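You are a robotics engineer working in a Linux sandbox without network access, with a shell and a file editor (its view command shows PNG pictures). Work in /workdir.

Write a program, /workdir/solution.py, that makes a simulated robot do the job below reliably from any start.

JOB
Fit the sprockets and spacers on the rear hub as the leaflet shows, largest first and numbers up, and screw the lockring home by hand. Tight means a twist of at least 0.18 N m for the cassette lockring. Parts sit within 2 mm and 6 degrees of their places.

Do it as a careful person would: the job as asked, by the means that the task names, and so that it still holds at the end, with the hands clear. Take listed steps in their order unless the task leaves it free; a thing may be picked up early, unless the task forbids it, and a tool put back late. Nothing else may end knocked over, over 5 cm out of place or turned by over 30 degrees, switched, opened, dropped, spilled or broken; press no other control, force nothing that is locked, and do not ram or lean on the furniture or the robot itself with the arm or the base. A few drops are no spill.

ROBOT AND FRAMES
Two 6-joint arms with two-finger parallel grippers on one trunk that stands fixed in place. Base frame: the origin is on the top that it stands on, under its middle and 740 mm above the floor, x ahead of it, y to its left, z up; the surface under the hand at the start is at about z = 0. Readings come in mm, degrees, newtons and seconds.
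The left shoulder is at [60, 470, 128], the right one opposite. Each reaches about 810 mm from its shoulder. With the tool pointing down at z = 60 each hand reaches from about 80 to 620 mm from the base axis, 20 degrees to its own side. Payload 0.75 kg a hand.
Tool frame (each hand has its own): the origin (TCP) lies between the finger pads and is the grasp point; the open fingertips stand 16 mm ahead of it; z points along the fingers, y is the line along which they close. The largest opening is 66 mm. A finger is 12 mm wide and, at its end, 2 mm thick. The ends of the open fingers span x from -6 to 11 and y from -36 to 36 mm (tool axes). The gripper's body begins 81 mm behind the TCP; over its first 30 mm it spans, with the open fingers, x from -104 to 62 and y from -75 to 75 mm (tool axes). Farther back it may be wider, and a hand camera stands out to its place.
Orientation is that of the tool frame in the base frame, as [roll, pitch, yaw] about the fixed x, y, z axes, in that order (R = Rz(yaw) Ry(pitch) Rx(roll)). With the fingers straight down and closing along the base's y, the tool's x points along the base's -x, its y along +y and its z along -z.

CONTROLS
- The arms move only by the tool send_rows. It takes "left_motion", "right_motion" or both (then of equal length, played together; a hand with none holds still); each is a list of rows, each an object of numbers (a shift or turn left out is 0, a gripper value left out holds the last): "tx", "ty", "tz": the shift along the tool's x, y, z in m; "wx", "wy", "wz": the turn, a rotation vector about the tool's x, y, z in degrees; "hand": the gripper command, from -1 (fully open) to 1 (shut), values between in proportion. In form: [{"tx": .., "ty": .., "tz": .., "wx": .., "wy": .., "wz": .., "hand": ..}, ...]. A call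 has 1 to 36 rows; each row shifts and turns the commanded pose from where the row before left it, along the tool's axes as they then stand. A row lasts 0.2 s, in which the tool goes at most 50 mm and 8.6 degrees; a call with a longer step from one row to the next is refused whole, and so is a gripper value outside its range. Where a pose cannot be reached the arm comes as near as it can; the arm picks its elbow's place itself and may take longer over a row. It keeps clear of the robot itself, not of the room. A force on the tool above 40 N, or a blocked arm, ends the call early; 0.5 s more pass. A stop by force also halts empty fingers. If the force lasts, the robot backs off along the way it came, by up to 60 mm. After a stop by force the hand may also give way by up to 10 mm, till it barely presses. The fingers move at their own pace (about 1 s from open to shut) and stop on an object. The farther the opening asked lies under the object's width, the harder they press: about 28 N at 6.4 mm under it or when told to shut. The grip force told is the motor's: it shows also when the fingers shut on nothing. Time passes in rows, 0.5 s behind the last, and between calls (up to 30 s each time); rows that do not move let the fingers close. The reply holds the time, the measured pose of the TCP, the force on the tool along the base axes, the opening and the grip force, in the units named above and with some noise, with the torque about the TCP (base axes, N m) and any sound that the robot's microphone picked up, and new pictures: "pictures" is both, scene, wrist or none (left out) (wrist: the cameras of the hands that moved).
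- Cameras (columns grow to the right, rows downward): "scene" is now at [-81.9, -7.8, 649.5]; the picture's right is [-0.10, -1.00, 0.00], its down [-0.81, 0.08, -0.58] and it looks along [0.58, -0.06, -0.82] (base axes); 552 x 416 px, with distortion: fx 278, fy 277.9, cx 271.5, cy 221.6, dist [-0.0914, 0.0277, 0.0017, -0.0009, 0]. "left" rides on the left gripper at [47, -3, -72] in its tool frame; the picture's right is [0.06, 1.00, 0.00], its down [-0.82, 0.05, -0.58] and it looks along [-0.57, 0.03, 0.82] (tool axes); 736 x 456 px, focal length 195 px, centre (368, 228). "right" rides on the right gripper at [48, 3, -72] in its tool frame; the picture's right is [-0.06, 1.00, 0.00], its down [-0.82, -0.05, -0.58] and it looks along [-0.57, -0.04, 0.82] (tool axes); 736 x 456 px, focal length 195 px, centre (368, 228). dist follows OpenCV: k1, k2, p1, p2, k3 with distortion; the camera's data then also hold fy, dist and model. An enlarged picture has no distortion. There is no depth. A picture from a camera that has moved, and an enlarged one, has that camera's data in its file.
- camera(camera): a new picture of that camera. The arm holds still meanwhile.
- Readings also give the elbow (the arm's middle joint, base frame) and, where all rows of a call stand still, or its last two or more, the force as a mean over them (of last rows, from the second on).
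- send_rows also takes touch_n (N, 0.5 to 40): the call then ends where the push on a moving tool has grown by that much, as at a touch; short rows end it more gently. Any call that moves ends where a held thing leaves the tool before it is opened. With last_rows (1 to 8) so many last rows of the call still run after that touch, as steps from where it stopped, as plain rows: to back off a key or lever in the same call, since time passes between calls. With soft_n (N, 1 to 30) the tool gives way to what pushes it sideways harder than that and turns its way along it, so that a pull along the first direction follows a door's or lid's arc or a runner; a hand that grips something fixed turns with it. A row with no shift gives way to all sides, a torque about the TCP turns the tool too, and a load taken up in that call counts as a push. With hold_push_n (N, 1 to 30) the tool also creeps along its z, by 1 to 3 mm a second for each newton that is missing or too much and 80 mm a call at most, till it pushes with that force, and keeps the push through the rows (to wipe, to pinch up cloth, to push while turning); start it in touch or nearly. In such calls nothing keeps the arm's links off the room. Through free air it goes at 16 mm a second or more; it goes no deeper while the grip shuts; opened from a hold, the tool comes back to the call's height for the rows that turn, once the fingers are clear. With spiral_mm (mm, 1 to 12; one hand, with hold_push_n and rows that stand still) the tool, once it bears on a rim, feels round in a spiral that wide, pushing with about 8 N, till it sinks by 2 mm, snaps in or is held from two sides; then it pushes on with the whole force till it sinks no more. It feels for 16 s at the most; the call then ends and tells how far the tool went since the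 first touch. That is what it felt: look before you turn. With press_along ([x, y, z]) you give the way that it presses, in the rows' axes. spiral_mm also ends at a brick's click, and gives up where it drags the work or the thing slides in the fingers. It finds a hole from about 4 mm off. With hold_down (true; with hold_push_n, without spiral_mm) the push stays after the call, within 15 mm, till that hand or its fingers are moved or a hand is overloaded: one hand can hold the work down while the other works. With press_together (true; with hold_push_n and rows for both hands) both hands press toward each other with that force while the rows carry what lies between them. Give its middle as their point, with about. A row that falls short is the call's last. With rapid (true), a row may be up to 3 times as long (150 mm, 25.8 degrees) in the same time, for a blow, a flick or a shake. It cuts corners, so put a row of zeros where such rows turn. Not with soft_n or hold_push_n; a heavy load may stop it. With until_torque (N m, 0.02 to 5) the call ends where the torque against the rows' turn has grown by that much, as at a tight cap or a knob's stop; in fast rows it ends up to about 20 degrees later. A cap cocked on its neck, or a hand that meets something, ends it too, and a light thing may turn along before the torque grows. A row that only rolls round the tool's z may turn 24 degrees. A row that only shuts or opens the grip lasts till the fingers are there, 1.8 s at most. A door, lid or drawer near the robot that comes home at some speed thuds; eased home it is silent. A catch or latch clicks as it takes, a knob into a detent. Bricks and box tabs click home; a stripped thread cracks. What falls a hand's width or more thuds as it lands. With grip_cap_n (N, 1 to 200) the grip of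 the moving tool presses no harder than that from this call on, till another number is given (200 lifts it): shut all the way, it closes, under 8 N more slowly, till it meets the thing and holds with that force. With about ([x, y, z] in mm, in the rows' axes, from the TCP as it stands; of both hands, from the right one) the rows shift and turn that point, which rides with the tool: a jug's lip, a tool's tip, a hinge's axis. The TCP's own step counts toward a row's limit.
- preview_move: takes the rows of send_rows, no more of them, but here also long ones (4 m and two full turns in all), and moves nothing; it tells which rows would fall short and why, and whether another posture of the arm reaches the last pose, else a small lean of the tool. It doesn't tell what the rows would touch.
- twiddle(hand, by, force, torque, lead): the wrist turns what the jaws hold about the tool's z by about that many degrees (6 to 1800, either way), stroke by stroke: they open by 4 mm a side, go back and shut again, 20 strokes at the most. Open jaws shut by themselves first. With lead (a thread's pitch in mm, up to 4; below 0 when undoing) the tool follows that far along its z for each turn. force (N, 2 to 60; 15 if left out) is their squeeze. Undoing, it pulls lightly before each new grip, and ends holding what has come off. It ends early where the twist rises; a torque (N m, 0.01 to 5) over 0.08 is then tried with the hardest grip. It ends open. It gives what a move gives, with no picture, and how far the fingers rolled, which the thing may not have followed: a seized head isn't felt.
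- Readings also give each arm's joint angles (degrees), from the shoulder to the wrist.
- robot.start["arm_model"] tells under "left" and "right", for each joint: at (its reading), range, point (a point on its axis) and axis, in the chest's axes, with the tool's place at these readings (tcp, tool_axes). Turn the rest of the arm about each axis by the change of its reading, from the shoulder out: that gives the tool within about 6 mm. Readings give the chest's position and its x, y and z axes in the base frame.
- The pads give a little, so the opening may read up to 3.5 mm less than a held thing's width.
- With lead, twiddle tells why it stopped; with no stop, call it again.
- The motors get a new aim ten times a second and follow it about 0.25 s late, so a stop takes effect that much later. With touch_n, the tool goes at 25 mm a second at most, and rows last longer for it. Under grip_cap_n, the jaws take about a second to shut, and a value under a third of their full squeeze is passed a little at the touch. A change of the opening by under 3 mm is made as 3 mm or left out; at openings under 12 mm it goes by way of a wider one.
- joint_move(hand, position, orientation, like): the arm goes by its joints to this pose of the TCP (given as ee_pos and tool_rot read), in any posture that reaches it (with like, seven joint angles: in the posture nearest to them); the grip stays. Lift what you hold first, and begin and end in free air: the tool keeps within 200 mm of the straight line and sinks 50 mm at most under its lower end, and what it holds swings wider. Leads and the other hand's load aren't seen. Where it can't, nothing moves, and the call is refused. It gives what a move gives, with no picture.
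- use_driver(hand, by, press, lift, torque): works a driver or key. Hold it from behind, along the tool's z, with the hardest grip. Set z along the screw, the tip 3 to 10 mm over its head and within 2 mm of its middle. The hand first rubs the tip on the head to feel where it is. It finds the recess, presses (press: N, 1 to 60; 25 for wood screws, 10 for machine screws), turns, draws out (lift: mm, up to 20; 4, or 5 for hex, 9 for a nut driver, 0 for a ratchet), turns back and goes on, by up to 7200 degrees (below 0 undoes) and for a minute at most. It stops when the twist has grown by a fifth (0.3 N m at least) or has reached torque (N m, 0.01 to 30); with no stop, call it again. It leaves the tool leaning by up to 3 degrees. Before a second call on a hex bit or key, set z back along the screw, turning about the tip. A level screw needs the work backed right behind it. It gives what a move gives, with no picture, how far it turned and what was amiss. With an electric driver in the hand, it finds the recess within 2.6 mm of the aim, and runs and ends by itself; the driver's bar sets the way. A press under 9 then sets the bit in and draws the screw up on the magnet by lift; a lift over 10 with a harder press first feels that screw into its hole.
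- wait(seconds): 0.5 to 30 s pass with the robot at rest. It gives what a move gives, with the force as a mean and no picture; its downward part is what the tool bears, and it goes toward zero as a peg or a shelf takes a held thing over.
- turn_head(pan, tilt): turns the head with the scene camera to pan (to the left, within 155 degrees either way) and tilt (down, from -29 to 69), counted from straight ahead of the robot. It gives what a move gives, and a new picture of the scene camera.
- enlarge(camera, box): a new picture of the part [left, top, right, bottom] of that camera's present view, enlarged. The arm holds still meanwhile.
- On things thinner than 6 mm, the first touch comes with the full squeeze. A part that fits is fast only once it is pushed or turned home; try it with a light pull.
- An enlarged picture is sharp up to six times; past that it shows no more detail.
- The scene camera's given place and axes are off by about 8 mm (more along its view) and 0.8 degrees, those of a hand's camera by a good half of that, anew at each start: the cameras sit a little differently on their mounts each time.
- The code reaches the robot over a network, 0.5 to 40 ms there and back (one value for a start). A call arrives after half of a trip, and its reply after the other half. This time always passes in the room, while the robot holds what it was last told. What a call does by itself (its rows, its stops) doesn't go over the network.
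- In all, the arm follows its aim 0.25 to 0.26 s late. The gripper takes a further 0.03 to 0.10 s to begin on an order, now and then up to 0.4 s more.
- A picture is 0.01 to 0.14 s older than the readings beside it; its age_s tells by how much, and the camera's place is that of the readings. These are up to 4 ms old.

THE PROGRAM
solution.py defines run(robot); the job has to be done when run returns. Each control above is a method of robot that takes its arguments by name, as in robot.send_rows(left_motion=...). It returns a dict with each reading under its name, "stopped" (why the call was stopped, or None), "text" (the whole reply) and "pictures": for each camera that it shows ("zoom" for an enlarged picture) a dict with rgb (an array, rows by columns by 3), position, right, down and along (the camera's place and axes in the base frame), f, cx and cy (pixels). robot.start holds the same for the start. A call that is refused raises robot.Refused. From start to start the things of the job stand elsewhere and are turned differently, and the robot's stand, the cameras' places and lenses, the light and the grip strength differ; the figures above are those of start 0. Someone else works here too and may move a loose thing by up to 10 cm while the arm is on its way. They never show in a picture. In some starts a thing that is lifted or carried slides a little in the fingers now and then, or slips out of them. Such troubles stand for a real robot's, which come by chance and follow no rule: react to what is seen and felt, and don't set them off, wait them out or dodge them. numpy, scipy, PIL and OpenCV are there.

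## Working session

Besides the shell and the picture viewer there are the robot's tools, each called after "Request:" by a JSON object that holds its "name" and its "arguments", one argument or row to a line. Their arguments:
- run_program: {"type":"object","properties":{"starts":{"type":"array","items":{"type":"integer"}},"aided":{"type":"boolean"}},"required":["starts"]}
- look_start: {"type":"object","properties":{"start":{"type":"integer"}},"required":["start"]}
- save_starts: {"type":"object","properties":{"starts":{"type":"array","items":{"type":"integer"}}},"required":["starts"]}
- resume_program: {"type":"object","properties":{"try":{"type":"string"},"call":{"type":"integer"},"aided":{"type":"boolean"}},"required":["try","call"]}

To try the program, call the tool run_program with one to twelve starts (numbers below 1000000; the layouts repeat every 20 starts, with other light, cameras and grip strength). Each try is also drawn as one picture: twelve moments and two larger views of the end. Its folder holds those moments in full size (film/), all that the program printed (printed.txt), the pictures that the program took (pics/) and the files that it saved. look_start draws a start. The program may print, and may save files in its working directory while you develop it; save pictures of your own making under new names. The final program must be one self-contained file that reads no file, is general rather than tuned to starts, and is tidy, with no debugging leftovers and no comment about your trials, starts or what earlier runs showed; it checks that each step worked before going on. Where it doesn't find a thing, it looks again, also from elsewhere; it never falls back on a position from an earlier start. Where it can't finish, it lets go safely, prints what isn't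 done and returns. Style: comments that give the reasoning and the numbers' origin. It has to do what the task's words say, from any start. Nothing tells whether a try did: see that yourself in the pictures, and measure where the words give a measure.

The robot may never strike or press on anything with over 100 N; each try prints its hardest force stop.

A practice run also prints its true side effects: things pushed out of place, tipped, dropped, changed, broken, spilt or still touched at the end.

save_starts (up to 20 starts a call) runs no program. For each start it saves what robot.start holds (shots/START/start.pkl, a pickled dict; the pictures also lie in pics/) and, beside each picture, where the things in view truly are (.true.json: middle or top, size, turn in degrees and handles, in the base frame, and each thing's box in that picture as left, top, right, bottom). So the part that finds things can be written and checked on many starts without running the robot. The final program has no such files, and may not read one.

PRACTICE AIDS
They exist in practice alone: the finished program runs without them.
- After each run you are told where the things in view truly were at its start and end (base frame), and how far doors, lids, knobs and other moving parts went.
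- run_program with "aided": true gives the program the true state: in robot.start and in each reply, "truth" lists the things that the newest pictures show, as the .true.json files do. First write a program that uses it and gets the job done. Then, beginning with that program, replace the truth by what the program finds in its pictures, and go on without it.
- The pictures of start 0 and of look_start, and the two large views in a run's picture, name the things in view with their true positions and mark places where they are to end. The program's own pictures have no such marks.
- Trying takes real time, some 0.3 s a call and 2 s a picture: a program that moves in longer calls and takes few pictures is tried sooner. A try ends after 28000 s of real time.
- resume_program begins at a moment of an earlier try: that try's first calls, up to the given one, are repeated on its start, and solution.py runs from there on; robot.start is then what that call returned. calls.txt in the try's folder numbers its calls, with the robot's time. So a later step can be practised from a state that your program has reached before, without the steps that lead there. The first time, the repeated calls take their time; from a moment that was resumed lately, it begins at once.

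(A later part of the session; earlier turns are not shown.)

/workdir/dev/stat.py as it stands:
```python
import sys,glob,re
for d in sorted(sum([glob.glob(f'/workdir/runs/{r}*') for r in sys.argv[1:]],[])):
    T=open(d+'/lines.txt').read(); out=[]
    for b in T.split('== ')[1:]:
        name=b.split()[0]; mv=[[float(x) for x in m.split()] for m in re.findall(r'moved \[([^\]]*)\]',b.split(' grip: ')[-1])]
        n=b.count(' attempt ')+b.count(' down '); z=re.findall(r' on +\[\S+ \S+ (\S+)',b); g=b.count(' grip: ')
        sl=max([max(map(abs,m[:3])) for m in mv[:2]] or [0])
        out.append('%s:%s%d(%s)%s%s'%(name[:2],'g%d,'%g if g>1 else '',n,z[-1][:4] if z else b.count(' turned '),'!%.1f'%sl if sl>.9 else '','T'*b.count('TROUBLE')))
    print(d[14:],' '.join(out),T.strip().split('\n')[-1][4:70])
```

Request:
{"name": "run_program", "arguments": {
  "starts": [22,23,24,26,29,35,41,48],
  "aided": true
}}

```text
start 22: the program ran to its end; ended at 651 s after 365 calls; force stops 0; side effects: none; picture: runs/039_start22/film.png
truly, at the start (base frame, mm): sprocket cluster middle [285.0, 195.0, 54.0], turned -90.0 degrees; spacer ring middle [160.0, 245.0, 50.0], turned -90.0 degrees; seventeen-tooth sprocket middle [300.0, -195.0, 49.0], turned -90.0 degrees; spacer ring middle [160.0, 177.0, 50.0], turned -90.0 degrees; fifteen-tooth sprocket middle [175.0, -95.0, 49.0], turned -90.0 degrees; spacer ring middle [160.0, 109.0, 50.0], turned -90.0 degrees; thirteen-tooth sprocket middle [295.0, -90.0, 49.0], turned -90.0 degrees; collared sprocket middle [175.0, -190.0, 51.0], turned -90.0 degrees; cassette lockring middle [158.0, 20.0, 37.0], turned -90.0 degrees; rear hub middle [270.0, 20.0, 92.0], turned -90.0 degrees; cassette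 leaflet middle [515.0, 39.0, 133.0], turned -98.0 degrees; cassette work board middle [240.0, 20.0, 26.0], turned -90.0 degrees
truly, at the end (base frame, mm): sprocket cluster middle [270.0, 22.0, 128.0], turned -90.0 degrees; spacer ring middle [270.0, 21.0, 145.0], turned -115.0 degrees; seventeen-tooth sprocket middle [270.0, 21.0, 138.0], turned -90.0 degrees; spacer ring middle [270.0, 21.0, 140.0], turned -115.0 degrees; fifteen-tooth sprocket middle [270.0, 21.0, 143.0], turned -90.0 degrees; spacer ring middle [270.0, 21.0, 135.0], turned -115.0 degrees; thirteen-tooth sprocket middle [270.0, 21.0, 148.0], turned -91.0 degrees; collared sprocket middle [270.0, 21.0, 151.0], turned -91.0 degrees; cassette lockring middle [270.0, 21.0, 155.0], turned 54.0 degrees; rear hub middle [270.0, 21.0, 92.0], turned -90.0 degrees; cassette work board middle [240.0, 20.0, 26.0], turned -90.0 degrees; cassette leaflet middle [515.0, 39.0, 133.0], turned -98.0 degrees; spares tin middle [560.0, -465.0, 28.0], turned -96.0 degrees; abrasives box middle [560.0, 505.0, 35.0], turned -86.0 degrees
365 DONE

start 23: the program ran to its end; ended at 815 s after 470 calls; force stops 0; side effects: none; picture: runs/039_start23/film.png
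truly, at the start (base frame, mm): sprocket cluster middle [285.0, 195.0, 54.0], turned -90.0 degrees; spacer ring middle [160.0, 245.0, 50.0], turned -90.0 degrees; seventeen-tooth sprocket middle [300.0, -195.0, 49.0], turned -90.0 degrees; spacer ring middle [160.0, 177.0, 50.0], turned -90.0 degrees; fifteen-tooth sprocket middle [175.0, -95.0, 49.0], turned -90.0 degrees; spacer ring middle [160.0, 109.0, 50.0], turned -90.0 degrees; thirteen-tooth sprocket middle [295.0, -90.0, 49.0], turned -90.0 degrees; collared sprocket middle [175.0, -190.0, 51.0], turned -90.0 degrees; cassette lockring middle [158.0, 20.0, 37.0], turned -90.0 degrees; rear hub middle [270.0, 20.0, 92.0], turned -90.0 degrees; cassette leaflet middle [532.0, 59.0, 133.0], turned -91.0 degrees; cassette work board middle [240.0, 20.0, 26.0], turned -90.0 degrees
truly, at the end (base frame, mm): sprocket cluster middle [271.0, 21.0, 128.0], turned -90.0 degrees; spacer ring middle [271.0, 21.0, 145.0], turned -111.0 degrees; seventeen-tooth sprocket middle [271.0, 22.0, 138.0], turned -90.0 degrees; spacer ring middle [271.0, 21.0, 140.0], turned -111.0 degrees; fifteen-tooth sprocket middle [271.0, 22.0, 143.0], turned -91.0 degrees; spacer ring middle [271.0, 21.0, 135.0], turned -110.0 degrees; thirteen-tooth sprocket middle [271.0, 21.0, 148.0], turned -91.0 degrees; collared sprocket middle [271.0, 22.0, 151.0], turned -91.0 degrees; cassette lockring middle [271.0, 21.0, 155.0], turned 56.0 degrees; rear hub middle [271.0, 21.0, 92.0], turned -90.0 degrees; cassette work board middle [240.0, 20.0, 26.0], turned -90.0 degrees; cassette leaflet middle [532.0, 59.0, 133.0], turned -91.0 degrees; spares tin middle [560.0, -465.0, 28.0], turned -96.0 degrees; abrasives box middle [560.0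, 505.0, 35.0], turned -86.0 degrees
470 DONE

start 24: the program ran to its end; ended at 479 s after 225 calls; force stops 0; side effects: none; picture: runs/039_start24/film.png
truly, at the start (base frame, mm): sprocket cluster middle [285.0, 195.0, 54.0], turned -90.0 degrees; spacer ring middle [160.0, 245.0, 50.0], turned -90.0 degrees; seventeen-tooth sprocket middle [300.0, -195.0, 49.0], turned -90.0 degrees; spacer ring middle [160.0, 177.0, 50.0], turned -90.0 degrees; fifteen-tooth sprocket middle [175.0, -95.0, 49.0], turned -90.0 degrees; spacer ring middle [160.0, 109.0, 50.0], turned -90.0 degrees; thirteen-tooth sprocket middle [295.0, -90.0, 49.0], turned -90.0 degrees; collared sprocket middle [175.0, -190.0, 51.0], turned -90.0 degrees; cassette lockring middle [158.0, 20.0, 37.0], turned -90.0 degrees; rear hub middle [270.0, 20.0, 92.0], turned -90.0 degrees; cassette leaflet middle [517.0, 79.0, 133.0], turned -85.0 degrees; cassette work board middle [240.0, 20.0, 26.0], turned -90.0 degrees
truly, at the end (base frame, mm): sprocket cluster middle [270.0, 22.0, 128.0], turned -91.0 degrees; spacer ring middle [160.0, 245.0, 50.0], turned -90.0 degrees; seventeen-tooth sprocket middle [270.0, 22.0, 138.0], turned -90.0 degrees; spacer ring middle [160.0, 177.0, 50.0], turned -90.0 degrees; fifteen-tooth sprocket middle [175.0, -95.0, 49.0], turned -90.0 degrees; spacer ring middle [270.0, 21.0, 135.0], turned -113.0 degrees; thirteen-tooth sprocket middle [295.0, -90.0, 49.0], turned -90.0 degrees; collared sprocket middle [175.0, -190.0, 51.0], turned -90.0 degrees; cassette lockring middle [158.0, 20.0, 37.0], turned -90.0 degrees; rear hub middle [270.0, 21.0, 92.0], turned -90.0 degrees; cassette leaflet middle [517.0, 79.0, 133.0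], turned -85.0 degrees; cassette work board middle [240.0, 20.0, 26.0], turned -90.0 degrees; spares tin middle [560.0, -465.0, 28.0], turned -96.0 degrees; abrasives box middle [560.0, 505.0, 35.0], turned -86.0 degrees
225 FAILED the 17-tooth sprocket is not found

start 26: the program ran to its end; ended at 700 s after 354 calls; force stops 0; side effects: none; picture: runs/039_start26/film.png
truly, at the start (base frame, mm): sprocket cluster middle [385.0, 245.0, 54.0], turned -90.0 degrees; spacer ring middle [260.0, 295.0, 50.0], turned -90.0 degrees; seventeen-tooth sprocket middle [400.0, -145.0, 49.0], turned -90.0 degrees; spacer ring middle [260.0, 227.0, 50.0], turned -90.0 degrees; fifteen-tooth sprocket middle [275.0, -45.0, 49.0], turned -90.0 degrees; spacer ring middle [260.0, 159.0, 50.0], turned -90.0 degrees; thirteen-tooth sprocket middle [395.0, -40.0, 49.0], turned -90.0 degrees; collared sprocket middle [275.0, -140.0, 51.0], turned -90.0 degrees; cassette lockring middle [258.0, 70.0, 37.0], turned -90.0 degrees; rear hub middle [370.0, 70.0, 92.0], turned -90.0 degrees; cassette work board middle [340.0, 70.0, 26.0], turned -90.0 degrees; cassette leaflet middle [639.0, 178.0, 133.0], turned -91.0 degrees
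truly, at the end (base frame, mm): sprocket cluster middle [370.0, 71.0, 128.0], turned -90.0 degrees; spacer ring middle [260.0, 295.0, 50.0], turned -90.0 degrees; seventeen-tooth sprocket middle [370.0, 71.0, 138.0], turned -90.0 degrees; spacer ring middle [370.0, 71.0, 140.0], turned -99.0 degrees; fifteen-tooth sprocket middle [495.0, 128.0, 17.0], turned -82.0 degrees; spacer ring middle [370.0, 71.0, 135.0], turned -100.0 degrees; thirteen-tooth sprocket middle [395.0, -40.0, 49.0], turned -90.0 degrees; collared sprocket middle [275.0, -140.0, 51.0], turned -90.0 degrees; cassette lockring middle [258.0, 70.0, 37.0], turned -90.0 degrees; rear hub middle [370.0, 71.0, 92.0], turned -90.0 degrees; cassette work board middle [340.0, 70.0, 26.0], turned -90.0 degrees; cassette leaflet middle [639.0, 178.0, 133.0], turned -91.0 degrees
354 FAILED the 15-tooth sprocket is not found

start 29: the program ran to its end; ended at 650 s after 367 calls; force stops 0; side effects: none; picture: runs/039_start29/film.png
truly, at the start (base frame, mm): sprocket cluster middle [335.0, 195.0, 54.0], turned -90.0 degrees; spacer ring middle [210.0, 245.0, 50.0], turned -90.0 degrees; seventeen-tooth sprocket middle [350.0, -195.0, 49.0], turned -90.0 degrees; spacer ring middle [210.0, 177.0, 50.0], turned -90.0 degrees; fifteen-tooth sprocket middle [225.0, -95.0, 49.0], turned -90.0 degrees; spacer ring middle [210.0, 109.0, 50.0], turned -90.0 degrees; thirteen-tooth sprocket middle [345.0, -90.0, 49.0], turned -90.0 degrees; collared sprocket middle [225.0, -190.0, 51.0], turned -90.0 degrees; cassette lockring middle [208.0, 20.0, 37.0], turned -90.0 degrees; rear hub middle [320.0, 20.0, 92.0], turned -90.0 degrees; cassette work board middle [290.0, 20.0, 26.0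], turned -90.0 degrees; cassette leaflet middle [554.0, -27.0, 133.0], turned -85.0 degrees
truly, at the end (base frame, mm): sprocket cluster middle [320.0, 22.0, 128.0], turned -90.0 degrees; seventeen-tooth sprocket middle [320.0, 21.0, 138.0], turned -90.0 degrees; spacer ring middle [320.0, 21.0, 140.0], turned -106.0 degrees; fifteen-tooth sprocket middle [320.0, 21.0, 143.0], turned -90.0 degrees; spacer ring middle [320.0, 21.0, 135.0], turned -105.0 degrees; thirteen-tooth sprocket middle [320.0, 21.0, 148.0], turned -91.0 degrees; collared sprocket middle [320.0, 21.0, 151.0], turned -91.0 degrees; cassette lockring middle [320.0, 21.0, 155.0], turned 48.0 degrees; rear hub middle [320.0, 21.0, 92.0], turned -90.0 degrees; cassette work board middle [290.0, 20.0, 26.0], turned -90.0 degrees; cassette leaflet middle [554.0, -27.0, 133.0], turned -85.0 degrees; spares tin middle [610.0, -465.0, 28.0], turned -96.0 degrees
367 DONE

start 35: the program ran to its end; ended at 958 s after 499 calls; force stops 0; side effects: none; picture: runs/039_start35/film.png
truly, at the start (base frame, mm): sprocket cluster middle [385.0, 195.0, 54.0], turned -90.0 degrees; spacer ring middle [260.0, 245.0, 50.0], turned -90.0 degrees; seventeen-tooth sprocket middle [400.0, -195.0, 49.0], turned -90.0 degrees; spacer ring middle [260.0, 177.0, 50.0], turned -90.0 degrees; fifteen-tooth sprocket middle [275.0, -95.0, 49.0], turned -90.0 degrees; spacer ring middle [260.0, 109.0, 50.0], turned -90.0 degrees; thirteen-tooth sprocket middle [395.0, -90.0, 49.0], turned -90.0 degrees; collared sprocket middle [275.0, -190.0, 51.0], turned -90.0 degrees; cassette lockring middle [258.0, 20.0, 37.0], turned -90.0 degrees; rear hub middle [370.0, 20.0, 92.0], turned -90.0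 degrees; cassette work board middle [340.0, 20.0, 26.0], turned -90.0 degrees; cassette leaflet middle [658.0, -58.0, 133.0], turned -92.0 degrees
truly, at the end (base frame, mm): sprocket cluster middle [371.0, 22.0, 128.0], turned -90.0 degrees; spacer ring middle [371.0, 21.0, 145.0], turned -103.0 degrees; seventeen-tooth sprocket middle [371.0, 21.0, 138.0], turned -90.0 degrees; spacer ring middle [371.0, 21.0, 140.0], turned -101.0 degrees; fifteen-tooth sprocket middle [371.0, 21.0, 143.0], turned -90.0 degrees; spacer ring middle [371.0, 21.0, 135.0], turned -101.0 degrees; thirteen-tooth sprocket middle [371.0, 21.0, 154.0], turned -122.0 degrees; collared sprocket middle [370.0, 11.0, 157.0], turned -137.0 degrees; cassette lockring middle [366.0, 20.0, 167.0], turned -42.0 degrees; rear hub middle [371.0, 21.0, 92.0], turned -90.0 degrees; cassette work board middle [340.0, 20.0, 26.0], turned -90.0 degrees
499 FAILED the lockring does not get tight

start 41: the program ran to its end; ended at 671 s after 382 calls; force stops 0; side effects: none; picture: runs/039_start41/film.png
truly, at the start (base frame, mm): sprocket cluster middle [335.0, 245.0, 54.0], turned -90.0 degrees; spacer ring middle [210.0, 295.0, 50.0], turned -90.0 degrees; seventeen-tooth sprocket middle [350.0, -145.0, 49.0], turned -90.0 degrees; spacer ring middle [210.0, 227.0, 50.0], turned -90.0 degrees; fifteen-tooth sprocket middle [225.0, -45.0, 49.0], turned -90.0 degrees; spacer ring middle [210.0, 159.0, 50.0], turned -90.0 degrees; thirteen-tooth sprocket middle [345.0, -40.0, 49.0], turned -90.0 degrees; collared sprocket middle [225.0, -140.0, 51.0], turned -90.0 degrees; cassette lockring middle [208.0, 70.0, 37.0], turned -90.0 degrees; rear hub middle [320.0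, 70.0, 92.0], turned -90.0 degrees; cassette work board middle [290.0, 70.0, 26.0], turned -90.0 degrees; cassette leaflet middle [582.0, 89.0, 133.0], turned -87.0 degrees
truly, at the end (base frame, mm): sprocket cluster middle [321.0, 71.0, 128.0], turned -90.0 degrees; seventeen-tooth sprocket middle [321.0, 71.0, 138.0], turned -90.0 degrees; spacer ring middle [321.0, 71.0, 140.0], turned -105.0 degrees; fifteen-tooth sprocket middle [321.0, 71.0, 143.0], turned -91.0 degrees; spacer ring middle [321.0, 71.0, 135.0], turned -101.0 degrees; thirteen-tooth sprocket middle [321.0, 71.0, 148.0], turned -91.0 degrees; collared sprocket middle [321.0, 71.0, 151.0], turned -91.0 degrees; cassette lockring middle [321.0, 71.0, 155.0], turned 51.0 degrees; rear hub middle [321.0, 71.0, 92.0], turned -90.0 degrees; cassette work board middle [290.0, 70.0, 26.0], turned -90.0 degrees; cassette leaflet middle [582.0, 89.0, 133.0], turned -87.0 degrees; spares tin middle [610.0, -415.0, 28.0], turned -96.0 degrees
382 DONE

start 48: the program ran to its end; ended at 870 s after 486 calls; force stops 0; side effects: none; picture: runs/039_start48/film.png
truly, at the start (base frame, mm): sprocket cluster middle [285.0, 245.0, 54.0], turned -90.0 degrees; spacer ring middle [160.0, 295.0, 50.0], turned -90.0 degrees; seventeen-tooth sprocket middle [300.0, -145.0, 49.0], turned -90.0 degrees; spacer ring middle [160.0, 227.0, 50.0], turned -90.0 degrees; fifteen-tooth sprocket middle [175.0, -45.0, 49.0], turned -90.0 degrees; spacer ring middle [160.0, 159.0, 50.0], turned -90.0 degrees; thirteen-tooth sprocket middle [295.0, -40.0, 49.0], turned -90.0 degrees; collared sprocket middle [175.0, -140.0, 51.0], turned -90.0 degrees; cassette lockring middle [158.0,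 70.0, 37.0], turned -90.0 degrees; rear hub middle [270.0, 70.0, 92.0], turned -90.0 degrees; cassette work board middle [240.0, 70.0, 26.0], turned -90.0 degrees; cassette leaflet middle [501.0, 49.0, 133.0], turned -88.0 degrees
truly, at the end (base frame, mm): sprocket cluster middle [271.0, 69.0, 128.0], turned -90.0 degrees; spacer ring middle [271.0, 69.0, 145.0], turned -116.0 degrees; seventeen-tooth sprocket middle [271.0, 69.0, 138.0], turned -90.0 degrees; spacer ring middle [271.0, 69.0, 140.0], turned -109.0 degrees; fifteen-tooth sprocket middle [271.0, 69.0, 143.0], turned -91.0 degrees; spacer ring middle [272.0, 69.0, 135.0], turned -111.0 degrees; thirteen-tooth sprocket middle [271.0, 69.0, 148.0], turned -91.0 degrees; collared sprocket middle [271.0, 69.0, 151.0], turned -91.0 degrees; cassette lockring middle [271.0, 69.0, 155.0], turned 57.0 degrees; rear hub middle [271.0, 69.0, 92.0], turned -90.0 degrees; cassette work board middle [240.0, 70.0, 26.0], turned -90.0 degrees; cassette leaflet middle [501.0, 49.0, 133.0], turned -88.0 degrees; spares tin middle [560.0, -415.0, 28.0], turned -96.0 degrees; abrasives box middle [560.0, 555.0, 35.0], turned -86.0 degrees
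486 DONE
```

```bash
cd /workdir && python3 dev/stat.py 039; sed -n '/== .*17/,$p' runs/039_start24/lines.txt | cut -c1-200 | head -60
```

```text
039_start22 sp:1(-4.4)!1.2 fi:1(-7.2) 17:1(-5.2) se:1(-7.0)!2.9 15:1(-5.8) th:1(-3.2) 13:1(-2.7) co:1(-1.9) lo:1(9) DONE
039_start23 sp:1(-3.6) fi:1(-8.3) 17:2(-7.7) se:1(-7.2) 15:1(-8.1) th:1(-3.2) 13:2(-3.8) co:2(-2.0) lo:g4,1(9)TTT DONE
039_start24 sp:1(-5.6) fi:1(-7.8)!1.0 17:1(-6.6) FAILED the 17-tooth sprocket is not found
039_start26 sp:1(-3.6) fi:1(-7.8) 17:1(-2.5)!2.3 se:1(-8.4) 15:1(-2.7)TT FAILED the 15-tooth sprocket is not found
039_start29 sp:1(-4.9) fi:1(-7.1) 17:1(-4.1) se:1(-7.7) 15:1(-6.4) th:1(-2.6) 13:1(-4.4) co:1(-3.5) lo:1(9)!1.0 DONE
039_start35 sp:1(-2.7)!2.6 fi:1(-8.1) 17:1(-2.8)!1.8 se:1(-5.8) 15:1(-8.2) th:1(-2.9)!1.6 13:1(-3.3)!4.1 co:2(-2.4) lo:g6,1(1)TTTTTTTTTTTTTTTTTTTTTTTTTTTTTTTTTTTT FAILED the lockring does not get tight
039_start41 sp:1(-4.6) fi:1(-7.3) 17:1(-5.4) se:1(-7.1) 15:1(-7.9) th:1(-3.5) 13:1(-3.6) co:g2,1(-3.0)T lo:1(9) DONE
039_start48 sp:1(-5.4)!1.3 fi:1(-7.1)!5.5 17:1(-4.8) se:1(-7.7) 15:1(-6.1) th:1(-2.3) 13:1(-2.9) co:g2,6(-2.3)T lo:1(10)T DONE
 35 ==  sprocket cluster TRUE (45 175 54 y0 t0)
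 38  located  [45.26 175.17 48.86 | -0.1 0.1 -0.0] sh 0.80
 43  held     [45.64 174.71 48.96 | -1.4 0.0 1.9] sh 0.73 moved [ 0.38 -0.46  0.96 -1.4   0.07  1.89] 27.0
 43    grip: depth 1.3 tilt 1.4 27.0
 46  held     [43.45 177.57 171.46 | -0.9 0.3 2.2] sh 0.73 moved [ 0.11  0.28 -0.28 -0.03 -0.15 -0.05] 27.0
 48   attempt 
 50  held     [28.81 -3.18 161.83 | 6.5 -3.9 -0.5] sh 0.76 moved [ 0.04 -0.07 -0.01  0.21 -0.18 -0.1 ] 27.0
 50  hub      [30.13 0.09 153.00 | -0.0 0.0 0.0] sh 0.26
 51   press  [-2.83 -1.35 0.69 | -0.6 -6.5 -0.1] [-2.8  0.  -4.   7. ]
 52   press  [-1.75 -0.67 0.15 | -1.0 -6.5 -0.0] [ 2.63  1.14 -4.    7.  ]
 53   press  [-0.67 -0.52 -0.09 | -1.1 -5.2 0.2] [ 4.98  1.47 -4.    6.  ]
 54   press  [0.90 0.24 -0.01 | -1.0 -3.4 0.3] [ 6.26  1.61 -4.    4.5 ]
 55   press  [0.88 1.01 -2.00 | -0.7 -2.5 0.0] [ 6.5   1.61 -4.    3.  ]
 56   press  [0.92 0.90 -3.00 | -0.6 -1.0 -0.1] [ 6.5   0.88 -4.    1.5 ]
 57   press  [0.40 0.65 -5.15 | -0.1 0.2 -0.2] [ 0.92  0.9  -7.    0.  ]
 58  held     [30.90 0.22 147.40 | -2.7 -4.0 0.5] sh 0.71 moved [ 1.27 -0.45 -0.45 -2.51 -4.1   0.75] 26.7
 58   on [0.64 -0.67 -5.60 | -4.9 0.3 0.5]
 61 --  sprocket cluster TRUE (30 1 128 y0 t0)
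 63  hub      [30.36 0.47 153.00 | -0.0 -0.0 -0.0] sh 0.65
 63  SEATED   [30.35 0.82 123.08 | -0.0 0.4 -0.3] sh 0.84 122
 63 ==  first spacer TRUE (-80 225 50 y0 t0) (-80 157 50 y0 t0) (-80 89 50 y0 t0)
 66  located  [-79.58 89.02 48.86 | 0.0 0.2 -0.2] sh 0.91
 76  held     [-79.54 88.89 49.01 | -0.7 1.7 -0.2] sh 0.92 moved [ 0.04 -0.12  1.01 -0.73  1.72 -0.04] 40.2
 76    grip: depth 0.4 tilt 2.0 40.2
 79  held     [-78.90 90.12 183.36 | 0.8 6.6 -0.0] sh 0.84 moved [ 0.36 -0.26 -0.74  1.85  5.16 -0.01] 40.2
 81   attempt 
 83  held     [27.89 1.73 162.59 | -7.5 -13.6 -22.3] sh 0.85 moved [-0.18  0.01  0.99 -0.96 -8.53  0.01] 40.2
 83  hub      [30.67 0.55 152.99 | 0.0 0.0 0.2] sh 0.81
 84   press  [-2.06 -1.17 0.27 | -0.2 -7.4 -0.2] [-2.8  0.  -4.   7. ]
 85   press  [0.09 -0.54 -4.22 | 0.0 -6.9 -0.3] [ 1.86  0.92 -4.    7.  ]
 86   press  [-0.07 -0.49 -7.58 | 0.1 0.1 0.1] [ 0.09 -0.54 -7.    0.  ]
 87  held     [30.54 0.20 145.14 | 0.0 0.2 -22.3] sh 0.57 moved [ 0.14  0.1  -0.28 -0.15  0.16 -0.01] 40.2
 87   on [0.06 -0.37 -7.86 | -0.1 0.2 0.1]
 90 --  first spacer TRUE (-80 225 50 y0 t0) (-80 157 50 y0 t0) (30 1 135 y-22 t0)
 92  hub      [30.60 0.54 153.00 | -0.0 0.0 -0.1] sh 0.75
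 92  SEATED   [30.39 0.64 133.77 | 0.9 -0.1 -0.0] sh 0.99 134
 92 ==  17-tooth sprocket TRUE (60 -215 49 y0 t0)
 96  located  [61.02 -214.99 48.43 | -0.0 0.2 0.0] sh 0.99
104  held     [59.77 -215.67 49.20 | 0.7 1.1 1.1] sh 0.88 moved [-1.25 -0.68  1.2   0.74  1.07  1.05] 65.1
104    grip: depth -1.5 tilt 1.5 65.1
107  held     [57.90 -217.63 189.75 | 1.0 1.2 1.1] sh 0.82 moved [ 0.33 -0.04 -0.12  0.27 -0.1  -0.06] 65.1
109   attempt 
111  held     [28.59 0.56 162.26 | 2.5 -6.7 -0.2] sh 0.74 moved [ 0.29 -0.08 -0.21 -0.39 -0.08 -0.11] 65.1
111  hub      [30.56 0.33 152.99 | 0.0 0.0 0.0] sh 0.62
112   press  [-2.26 -0.13 -0.41 | 0.2 -7.6 -0.3] [-2.8  0.  -4.   7. ]
113   press  [-1.72 0.03 -0.47 | -0.3 -7.4 0.2] [ 2.06  0.   -4.    7.  ]
114   press  [-0.77 0.93 -0.70 | -0.6 -6.0 0.7] [ 4.38  0.   -4.    6.  ]
115   press  [0.66 0.39 -5.33 | -0.3 -4.3 0.4] [ 5.75 -0.64 -4.    4.5 ]
116   press  [0.30 0.71 -7.03 | 0.1 -0.2 -0.0] [ 0.66  0.39 -7.    0.  ]
117  held     [30.59 1.07 146.40 | -0.8 1.0 -0.2] sh 0.62 moved [ 0.04 -0.03  0.43 -0.92  1.18 -0.15] 64.8
117   on [0.32 0.67 -6.60 | -0.3 1.2 -0.2]
122   wedged still? 0.12
122 --  17-tooth sprocket TRUE (30 2 138 y0 t0)
124  hub      [31.10 0.68 153.00 | 0.0 0.0 0.0] sh 0.88
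124  SEATED   [31.09 1.02 136.88 | 0.4 0.1 -0.0] sh 0.39 137
124  anyhow   [19.60 -0.33 153.91 | 10.9 -2.0 173.5] sh 0.14 TRUE (30 2 138 y0 t0)
127    change [  5. 161.] 89
127    change [  44. -196.] 84
127    change [ 59. 188.] 63
127    change [ 50. 137.] 50
```

```bash
cd /workdir && cat dev/show.py dev/rl.py; grep -h SEATED runs/039*/lines.txt | awk '{print $NF, $(NF-1), $5}' | sort | awk '{a[$1]=a[$1]" "$2"("$3")"} END{for(k in a) print k, a[k]}' | sort; python3 dev/show.py 039_start24 117,124 900
```

```text
exec(open('/workdir/dev/rl.py').read())
L,N,rb=load(sys.argv[1])
zs=[i for i,(nm,k,r) in enumerate(L) if 'zoom' in (r.get('pictures') or {})]
a=sys.argv[2]
sel=eval('zs[%s]'%a) if ':' in a else [int(x) for x in a.split(',')]
w=int(sys.argv[3]) if len(sys.argv)>3 else 500
ims=[]
for i in sel:
    for p in L[i][2]['pictures'].values():
        img=(255*(p['rgb']/255.)**.7).astype(np.uint8).copy()
        for j,t,k in N:
            if j==i and t=='fit': overlay(View(p,k['cam']),[Edges(P,A,None,W) for P,A,W in k['shape']],k['pose'],img,(255,0,255) if k['tag']=='hub' else (0,255,0))
        cv2.putText(img,str(i),(5,30),0,1,(255,0,0),2);ims.append(img)
sheet(ims,cols=min(len(ims),max(1,1500//w)),w=w)
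import pickle,time,sys,glob
exec(''.join(open(f).read() for f in sorted(glob.glob('/workdir/src/[a-z]_*.py'))))
np.set_printoptions(precision=2,suppress=True,linewidth=190)
class Rb: pass
def load(run):
    L,N=pickle.load(open(glob.glob(f'/workdir/runs/{run}*/log.pkl')[0],'rb'))
    for nm,k,r in L:
        for c,p in (r.get('pictures') or {}).items(): p['rgb']=cv2.imdecode(p['rgb'],1)
    rb=Rb();rb.start=L[0][2]
    return L,N,rb
def sheet(ims,cols=2,out='/tmp/a.png',w=736,gamma=1):
    ims=[cv2.resize((255*(np.clip(i,0,255)/255.)**gamma).astype(np.uint8),(w,w*456//736),interpolation=cv2.INTER_AREA) for i in ims]
    ims+=[ims[0]*0]*(-len(ims)%cols)
    cv2.imwrite(out,np.vstack([np.hstack(ims[j:j+cols]) for j in range(0,len(ims),cols)])[...,::-1])
def overlay(v,shape,T,img=None,col=(0,255,0)):
    img=v.rgb.astype(np.uint8).copy() if img is None else img
    for e in shape:
        px,n,ok=v.trace(e.outline(apply(inverse(T),v.camera[:3,3])),e.along,T)
        for u in px[ok]: cv2.circle(img,(int(round(u[0]*16)),int(round(u[1]*16))),14,col,-1,cv2.LINE_AA,4)
    return img
def state(N,name,rb=None):
    i,t,k=[n for n in N if n[1]=='state' and n[2]['name']==name][-1]
    arms=[]
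    for d in pickle.loads(k['arms']):
        a=Arm.__new__(Arm);a.__dict__.update(d);arms.append(a)
    return i,arms,pickle.loads(k['more'])
122  0.78(122.75) 0.80(122.54) 0.80(123.02) 0.83(121.97) 0.84(122.27) 0.84(123.08) 0.84(123.31) 0.86(122.13)
134  0.89(134.17) 0.93(133.96) 0.94(133.61) 0.97(133.49) 0.99(133.77) 1.00(133.42) 1.00(133.53) 1.00(133.75)
137  0.39(136.88) 0.54(137.14) 0.55(137.25) 0.56(137.70) 0.58(136.89) 0.61(137.32) 0.63(137.08) 0.65(137.01)
139  0.97(138.10) 1.00(138.11) 1.00(138.38) 1.00(138.45) 1.00(138.53) 1.00(138.65) 1.00(139.13)
142  0.04(151.36) 0.07(140.76) 0.12(152.19) 0.54(141.49) 0.59(141.74) 0.62(142.07) 0.64(142.05) 0.67(141.61) 0.73(141.73)
144  0.99(143.11) 0.99(143.54) 0.99(143.58) 1.00(143.12) 1.00(143.45) 1.00(144.05)
147  0.62(146.78) 0.66(146.34) 0.68(146.47) 0.68(146.74) 0.69(146.77) 0.80(146.27) 0.81(147.16)
149  0.57(148.24) 0.65(148.25) 0.65(148.31) 0.68(148.70) 0.69(148.28) 0.83(147.99)
```

```bash
cd /workdir && sed -n '/== .*15-t/,$p' runs/039_start26/lines.txt | cut -c1-170 | head -50; echo; sed -n '/== .*13-t/,$p' runs/039_start35/lines.txt | cut -c1-170 | head -90
```

```text
146 ==  15-tooth sprocket TRUE (-65 -115 49 y0 t0)
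150  located  [-65.38 -114.65 48.75 | 0.0 0.2 0.1] sh 0.98
159  held     [-65.28 -113.01 49.42 | 0.4 0.3 0.2] sh 0.88 moved [0.1  1.64 1.42 0.43 0.3  0.09] 61.8
159    grip: depth 1.1 tilt 0.7 61.8
162  held     [-67.37 -113.56 184.48 | 0.1 0.2 0.2] sh 0.64 moved [ 0.15 -0.13 -0.36 -0.07 -0.39 -0.04] 61.8
164   attempt 
166  held     [27.14 0.75 163.53 | 2.9 -6.1 0.1] sh 0.76 moved [0.05 0.   0.18 0.1  0.54 0.02] 61.8
166  hub      [30.72 0.76 153.00 | 0.0 0.0 -0.2] sh 0.82
167   press  [-2.31 0.73 1.71 | 0.4 -7.4 -0.2] [-2.8  0.  -4.   7. ]
168   press  [-1.10 0.60 0.20 | -0.3 -6.9 0.2] [ 2.11 -0.39 -4.    7.  ]
169   press  [-0.82 0.70 0.08 | -0.2 -5.9 0.3] [ 3.81 -0.63 -4.    6.  ]
170   press  [0.32 0.82 -0.22 | -0.3 -4.5 0.2] [ 5.23 -1.   -4.    4.5 ]
171   press  [0.62 0.92 -0.19 | -0.2 -2.8 0.1] [ 6.03 -1.5  -4.    3.  ]
172   press  [1.99 0.64 -1.03 | 0.1 -1.3 -0.0] [ 6.5  -2.12 -4.    1.5 ]
173   press  [1.97 0.56 -3.10 | 0.2 -0.0 -0.3] [ 1.    0.64 -7.    0.  ]
174  held     [31.47 1.85 150.25 | 0.8 -2.5 0.4] sh 0.68 moved [-0.83 -0.19  0.35  0.62 -2.58  0.64] 61.8
174   on [1.12 0.71 -2.75 | -0.2 -2.6 0.4]
177 --  15-tooth sprocket TRUE (34 5 152 y3 t23)
179  hub      [31.33 1.31 153.00 | -0.0 -0.0 0.1] sh 0.54
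179  SEATED   [31.57 1.42 152.19 | -0.8 0.8 0.4] sh 0.12 142
179  anyhow   [34.87 5.16 151.41 | -17.6 14.9 0.6] sh 0.85 TRUE (34 5 152 y3 t23)
179   stray grip left [-6.33 -23.87 14.74 | 0.0 162.0 180.0] heading 0 merit 0.7
183  anyhow   [33.34 4.73 151.25 | -17.1 14.8 0.3] sh 0.92 TRUE (34 5 152 y3 t23)
189   taken 15.0 [ 1.3 -3.1  1.4] [-0.61 -0.50 1.25 | 0.1 -0.1 -0.3]
191  held     [41.86 12.48 169.43 | -16.2 15.1 -2.6] sh 0.82 moved [ 0.72  0.   -0.19  0.73  0.13 -2.98] 15.0
191 TROUBLE the left arm cannot reach that far
192  held     [41.90 12.44 169.86 | -16.4 15.2 -2.6] sh 0.78 moved [-0.06 -0.16  0.4  -0.16  0.1  -0.  ] 15.0
192   free: the left arm cannot reach that far
193  held     [41.86 12.19 170.27 | -16.5 15.2 -2.5] sh 0.83 moved [-0.12 -0.36  0.3  -0.13 -0.03 -0.02] 15.0
193   free: the left arm cannot reach that far
196 --  15-tooth sprocket TRUE (58 17 143 y7 t35)
200  hub      [31.28 1.26 153.00 | -0.0 0.0 0.1] sh 0.70
200  SEATED   [31.15 1.18 140.76 | -0.2 -0.2 0.5] sh 0.07 142
200  anyhow   [26.61 -1.31 149.63 | 10.4 -19.9 56.1] sh 0.17 TRUE (58 17 143 y7 t35)
203    change [ -4. 158.] 94
203    change [ 29. 125.] 63
203    change [ 53. 203.] 55
203    change [ 83. 167.] 49
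208  anyhow   [28.56 170.56 62.59 | -39.3 -3.2 67.6] sh 0.09 TRUE (58 17 143 y7 t35)
209  anyhow   [27.54 177.63 65.13 | -48.3 5.3 -47.5] sh 0.08 TRUE (58 17 143 y7 t35)
215  anyhow   [-64.85 -115.02 30.86 | -2.0 4.7 55.7] sh 0.17 TRUE (58 17 143 y7 t35)
216  anyhow   [-64.84 -114.94 30.85 | 3.1 -0.7 -15.9] sh 0.16 TRUE (58 17 143 y7 t35)
222  anyhow   [44.53 160.23 56.78 | 24.9 37.4 -132.7] sh 0.07 TRUE (58 17 143 y7 t35)
223  anyhow   [46.37 156.48 66.54 | 0.8 47.4 -96.1] sh 0.10 TRUE (58 17 143 y7 t35)
227  anyhow   [43.34 175.59 61.26 | 21.4 28.6 -58.5] sh 0.14 TRUE (58 17 143 y7 t35)
228  anyhow   [49.24 181.17 63.78 | 42.4 6.4 50.6] sh 0.14 TRUE (58 17 143 y7 t35)
232  anyhow   [52.39 173.65 70.71 | -31.9 11.2 -28.5] sh 0.14 TRUE (58 17 143 y7 t35)
233  anyhow   [51.46 173.59 66.55 | -29.6 11.9 41.7] sh 0.16 TRUE (58 17 143 y7 t35)
237  anyhow   [57.64 16.54 142.28 | -18.7 29.8 2.0] sh 0.92 TRUE (58 17 143 y7 t35)
237   stray grip left [-8.62 -23.87 13.34 | 0.0 147.0 180.0] heading 0 merit 0.7

199 ==  13-tooth sprocket TRUE (55 -110 49 y0 t0)
203  located  [55.46 -109.38 48.14 | -0.0 -0.1 -0.0] sh 0.96
211  held     [55.46 -109.36 48.44 | -0.2 -0.1 -0.3] sh 0.85 moved [ 0.    0.02  0.44 -0.19 -0.13 -0.3 ] 53.8
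211    grip: depth -0.2 tilt 0.3 53.8
214  held     [53.76 -112.13 182.66 | -1.2 1.7 -0.6] sh 0.70 moved [-0.14  0.3   0.08 -0.67  1.6   0.11] 53.8
216   attempt 
218  held     [24.76 -1.04 161.25 | 2.1 -5.9 0.0] sh 0.75 moved [-4.09 -1.03  0.45 -0.56  0.9   0.24] 53.6
218  hub      [31.16 1.59 152.98 | -0.0 0.0 0.0] sh 0.81
219   press  [-1.92 -0.54 -0.30 | -0.1 -7.4 0.1] [-2.8  0.  -4.   7. ]
220   press  [-1.59 -0.48 -0.14 | -0.1 -7.0 0.4] [ 1.72  0.17 -4.    7.  ]
221   press  [-1.01 -0.25 -0.64 | -0.3 -5.9 0.7] [ 3.91  0.27 -4.    6.  ]
222   press  [0.17 0.53 -0.37 | -0.5 -4.3 0.4] [ 5.52  0.27 -4.    4.5 ]
223   press  [1.49 -0.05 -4.30 | -0.0 -2.6 0.1] [ 6.32  0.11 -4.    3.  ]
224   press  [1.61 0.01 -4.05 | 0.1 -0.2 0.2] [ 1.   -0.05 -7.    0.  ]
225  held     [31.34 1.79 149.70 | -0.2 -0.4 0.1] sh 0.62 moved [-1.3  -0.42  0.76 -0.41 -0.25 -0.05] 53.6
225   on [0.25 0.12 -3.30 | -0.4 -0.3 0.1]
228 --  13-tooth sprocket TRUE (31 2 148 y0 t0)
230  hub      [30.97 1.22 153.00 | 0.0 -0.0 -0.1] sh 0.60
230  SEATED   [30.91 1.63 146.78 | -0.2 0.2 -0.4] sh 0.62 147
230 ==  collared sprocket TRUE (-65 -210 51 y0 t0)
233  located  [-64.40 -209.65 48.28 | 0.0 0.0 -0.0] sh 0.86
240  held     [-64.40 -209.77 48.14 | 0.0 0.2 0.0] sh 0.70 moved [-0.01 -0.12  0.14  0.04  0.2   0.06] 45.8
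240    grip: depth 0.8 tilt 0.4 45.8
243  held     [-66.19 -212.85 179.26 | 1.3 2.0 -0.2] sh 0.65 moved [-0.34 -0.23  0.52  1.1   2.01  0.19] 45.8
245   attempt 
247  held     [28.68 0.11 159.75 | 1.2 -8.3 -0.2] sh 0.71 moved [-0.    0.35 -0.28 -1.04 -1.68 -0.14] 45.8
247  hub      [31.19 1.52 152.99 | 0.0 0.0 -0.1] sh 0.73
248   press  [-2.25 1.46 1.05 | 0.2 -7.8 0.6] [-2.8  0.  -4.   7. ]
249   press  [-0.96 1.49 0.79 | 0.4 -7.5 0.4] [ 2.05 -1.28 -4.    7.  ]
250   press  [-0.72 1.46 0.75 | 0.5 -6.7 0.5] [ 3.61 -2.58 -4.    6.  ]
251   press  [-0.60 1.15 0.59 | 0.4 -4.8 0.7] [ 4.94 -3.   -4.    4.5 ]
252   press  [4.04 -2.08 0.50 | 0.4 -3.4 0.4] [ 6.13 -3.   -4.    3.  ]
253   press  [2.47 -1.37 0.19 | 0.9 -0.8 -0.1] [ 1. -1. -7.  0.]
254   press  [1.19 -0.45 -0.38 | 0.7 -0.9 0.1] [ 1. -1. -7.  0.]
255  held     [31.72 1.53 153.00 | -0.9 4.1 0.1] sh 0.83 moved [-0.73 -0.02  0.39 -1.87  4.66  0.  ] 45.8
256   attempt 
258  held     [28.27 -0.27 161.16 | 2.5 -6.4 -0.2] sh 0.76 moved [-0.13  0.21  0.09 -0.11 -0.07 -0.06] 45.8
258  hub      [31.19 1.44 153.00 | -0.0 0.0 -0.1] sh 0.77
259   press  [-2.22 0.77 0.96 | 0.4 -7.4 0.2] [-2.8  0.  -4.   7. ]
260   press  [-0.95 -0.10 0.20 | 0.0 -7.0 0.2] [ 2.02 -0.45 -4.    7.  ]
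261   press  [-0.78 -0.02 -0.07 | -0.0 -6.1 0.3] [ 3.56 -0.45 -4.    6.  ]
262   press  [0.74 0.07 -0.96 | -0.1 -4.4 0.3] [ 4.95 -0.45 -4.    4.5 ]
263   press  [1.15 0.06 -2.03 | -0.1 -2.6 0.1] [ 5.75 -0.45 -4.    3.  ]
264   press  [1.07 0.08 -2.65 | 0.2 -1.2 0.2] [ 6.5  -0.45 -4.    1.5 ]
265   press  [0.62 0.15 -2.36 | 0.4 -0.5 0.2] [ 1.    0.08 -7.    0.  ]
266   press  [0.54 -0.13 -2.74 | 0.4 -0.6 0.3] [ 0.62  0.15 -7.    0.  ]
267  held     [31.03 1.33 150.57 | -1.2 3.8 0.5] sh 0.86 moved [-0.71 -0.19  0.31 -1.71  4.22  0.14] 45.8
267   on [-0.19 -0.04 -2.43 | 0.4 4.0 0.5]
270 --  collared sprocket TRUE (31 2 151 y0 t0)
272  hub      [31.08 1.25 152.99 | 0.0 -0.0 0.0] sh 0.58
272  SEATED   [30.78 1.42 148.24 | 0.2 0.3 0.2] sh 0.57 149
272 ==  lockring TRUE (-82 0 37 y0 t0)
277  located  [-81.66 0.55 29.98 | -0.1 0.0 -0.0] sh 0.84
287  held     [-81.52 0.29 29.88 | -0.3 -0.2 -0.0] sh 0.93 moved [ 0.14 -0.26 -0.12 -0.3  -0.15  0.  ] 37.6
287    grip: depth -1.5 tilt 0.3 37.6
290  held     [-82.32 4.13 170.10 | 1.0 0.8 -1.4] sh 0.88 moved [-0.53  0.29  0.05  0.45  0.01  0.05] 37.6
290 TROUBLE the left arm cannot reach that far
291  held     [-82.33 4.14 170.10 | 1.2 0.9 -1.5] sh 0.88 moved [-0.01  0.01  0.    0.12  0.07 -0.  ] 37.6
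291   free: the lockring cannot be brought back
292  held     [-82.30 4.03 170.28 | 1.2 1.0 -1.2] sh 0.89 moved [ 0.03 -0.11  0.18  0.3   0.16  0.  ] 37.6
292   free: the lockring cannot be brought back
295 --  lockring TRUE (-82 4 37 y-3 t0)
298  located  [-82.00 4.14 29.71 | -0.1 0.1 0.0] sh 0.82
303  held     [-81.49 3.86 30.14 | -0.2 -0.4 0.0] sh 0.92 moved [ 0.51 -0.28  0.14 -0.24 -0.41  0.  ] 37.6
303    grip: depth 0.1 tilt 0.1 37.6
306  held     [-82.89 5.41 172.29 | 0.5 -0.4 -9.6] sh 0.88 moved [-0.25 -0.2  -0.14  0.56 -0.22 -9.34] 37.6
306 TROUBLE the left arm cannot reach that far
307  held     [-82.84 5.41 172.44 | 0.6 -0.3 -0.2] sh 0.80 moved [ 0.05  0.    0.15  0.07  0.08 -0.  ] 37.6
307   free: the lockring cannot be brought back
308  held     [-82.78 5.32 172.48 | 0.7 -0.4 0.1] sh 0.82 moved [ 0.06 -0.09  0.04  0.61 -0.38 -0.  ] 37.6
308   free: the lockring cannot be brought back
311 --  lockring TRUE (-83 6 37 y-3 t0)
314  located  [-82.17 4.45 30.02 | 0.0 0.0 -0.0] sh 0.18
314  anyhow   [-82.78 6.08 29.88 | -0.6 0.3 -0.0] sh 0.85 TRUE (-83 6 37 y-3 t0)
321  held     [-82.38 6.16 29.97 | -0.0 -0.2 -0.0] sh 0.86 moved [ 0.4   0.08  0.09  0.59 -0.45  0.  ] 37.6
321    grip: depth 0.0 tilt 0.8 37.6
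324  held     [-83.72 9.06 171.34 | 1.0 0.0 5.7] sh 0.84 moved [-0.61  0.1  -0.16  0.76  0.07  5.54] 37.6
324 TROUBLE the left arm cannot reach that far
325  held     [-83.62 9.02 171.27 | 0.9 -0.3 0.1] sh 0.80 moved [ 0.1  -0.04 -0.07 -0.16 -0.33 -0.  ] 37.6
325   free: the lockring cannot be brought back
326  held     [-83.47 8.92 171.49 | 0.9 -0.3 -0.7] sh 0.84 moved [ 0.15 -0.1   0.22  1.26 -0.71 -0.67] 37.6
326   free: the lockring cannot be brought back
329 --  lockring TRUE (-83 9 37 y-1 t0)
332  located  [-82.08 -0.84 29.86 | -0.0 0.0 -0.0] sh 0.10
332  anyhow   [-83.13 8.49 29.91 | -0.3 0.1 0.0] sh 0.84 TRUE (-83 9 37 y-1 t0)
332   stray grip left [-6.33 0.00 23.74 | 0.0 162.0 180.0] heading 45 merit 0.7
336  anyhow   [-82.67 9.04 30.03 | 2.0 -2.7 -0.1] sh 0.83 TRUE (-83 9 37 y-1 t0)
339   taken 37.6 [-0.6 -1.3  5.6] [0.11 0.03 0.27 | -0.0 0.3 -0.0]
341  held     [-84.26 8.95 49.88 | 0.5 -3.2 -0.1] sh 0.80 moved [ 0.02 -0.19 -0.04 -1.83 -0.99  0.  ] 37.6
345  held     [-81.29 1.41 57.49 | 2.6 2.6 -48.6] sh 0.92 moved [-0.96  0.08  0.05 -0.21  3.87  4.8 ] 37.6
```

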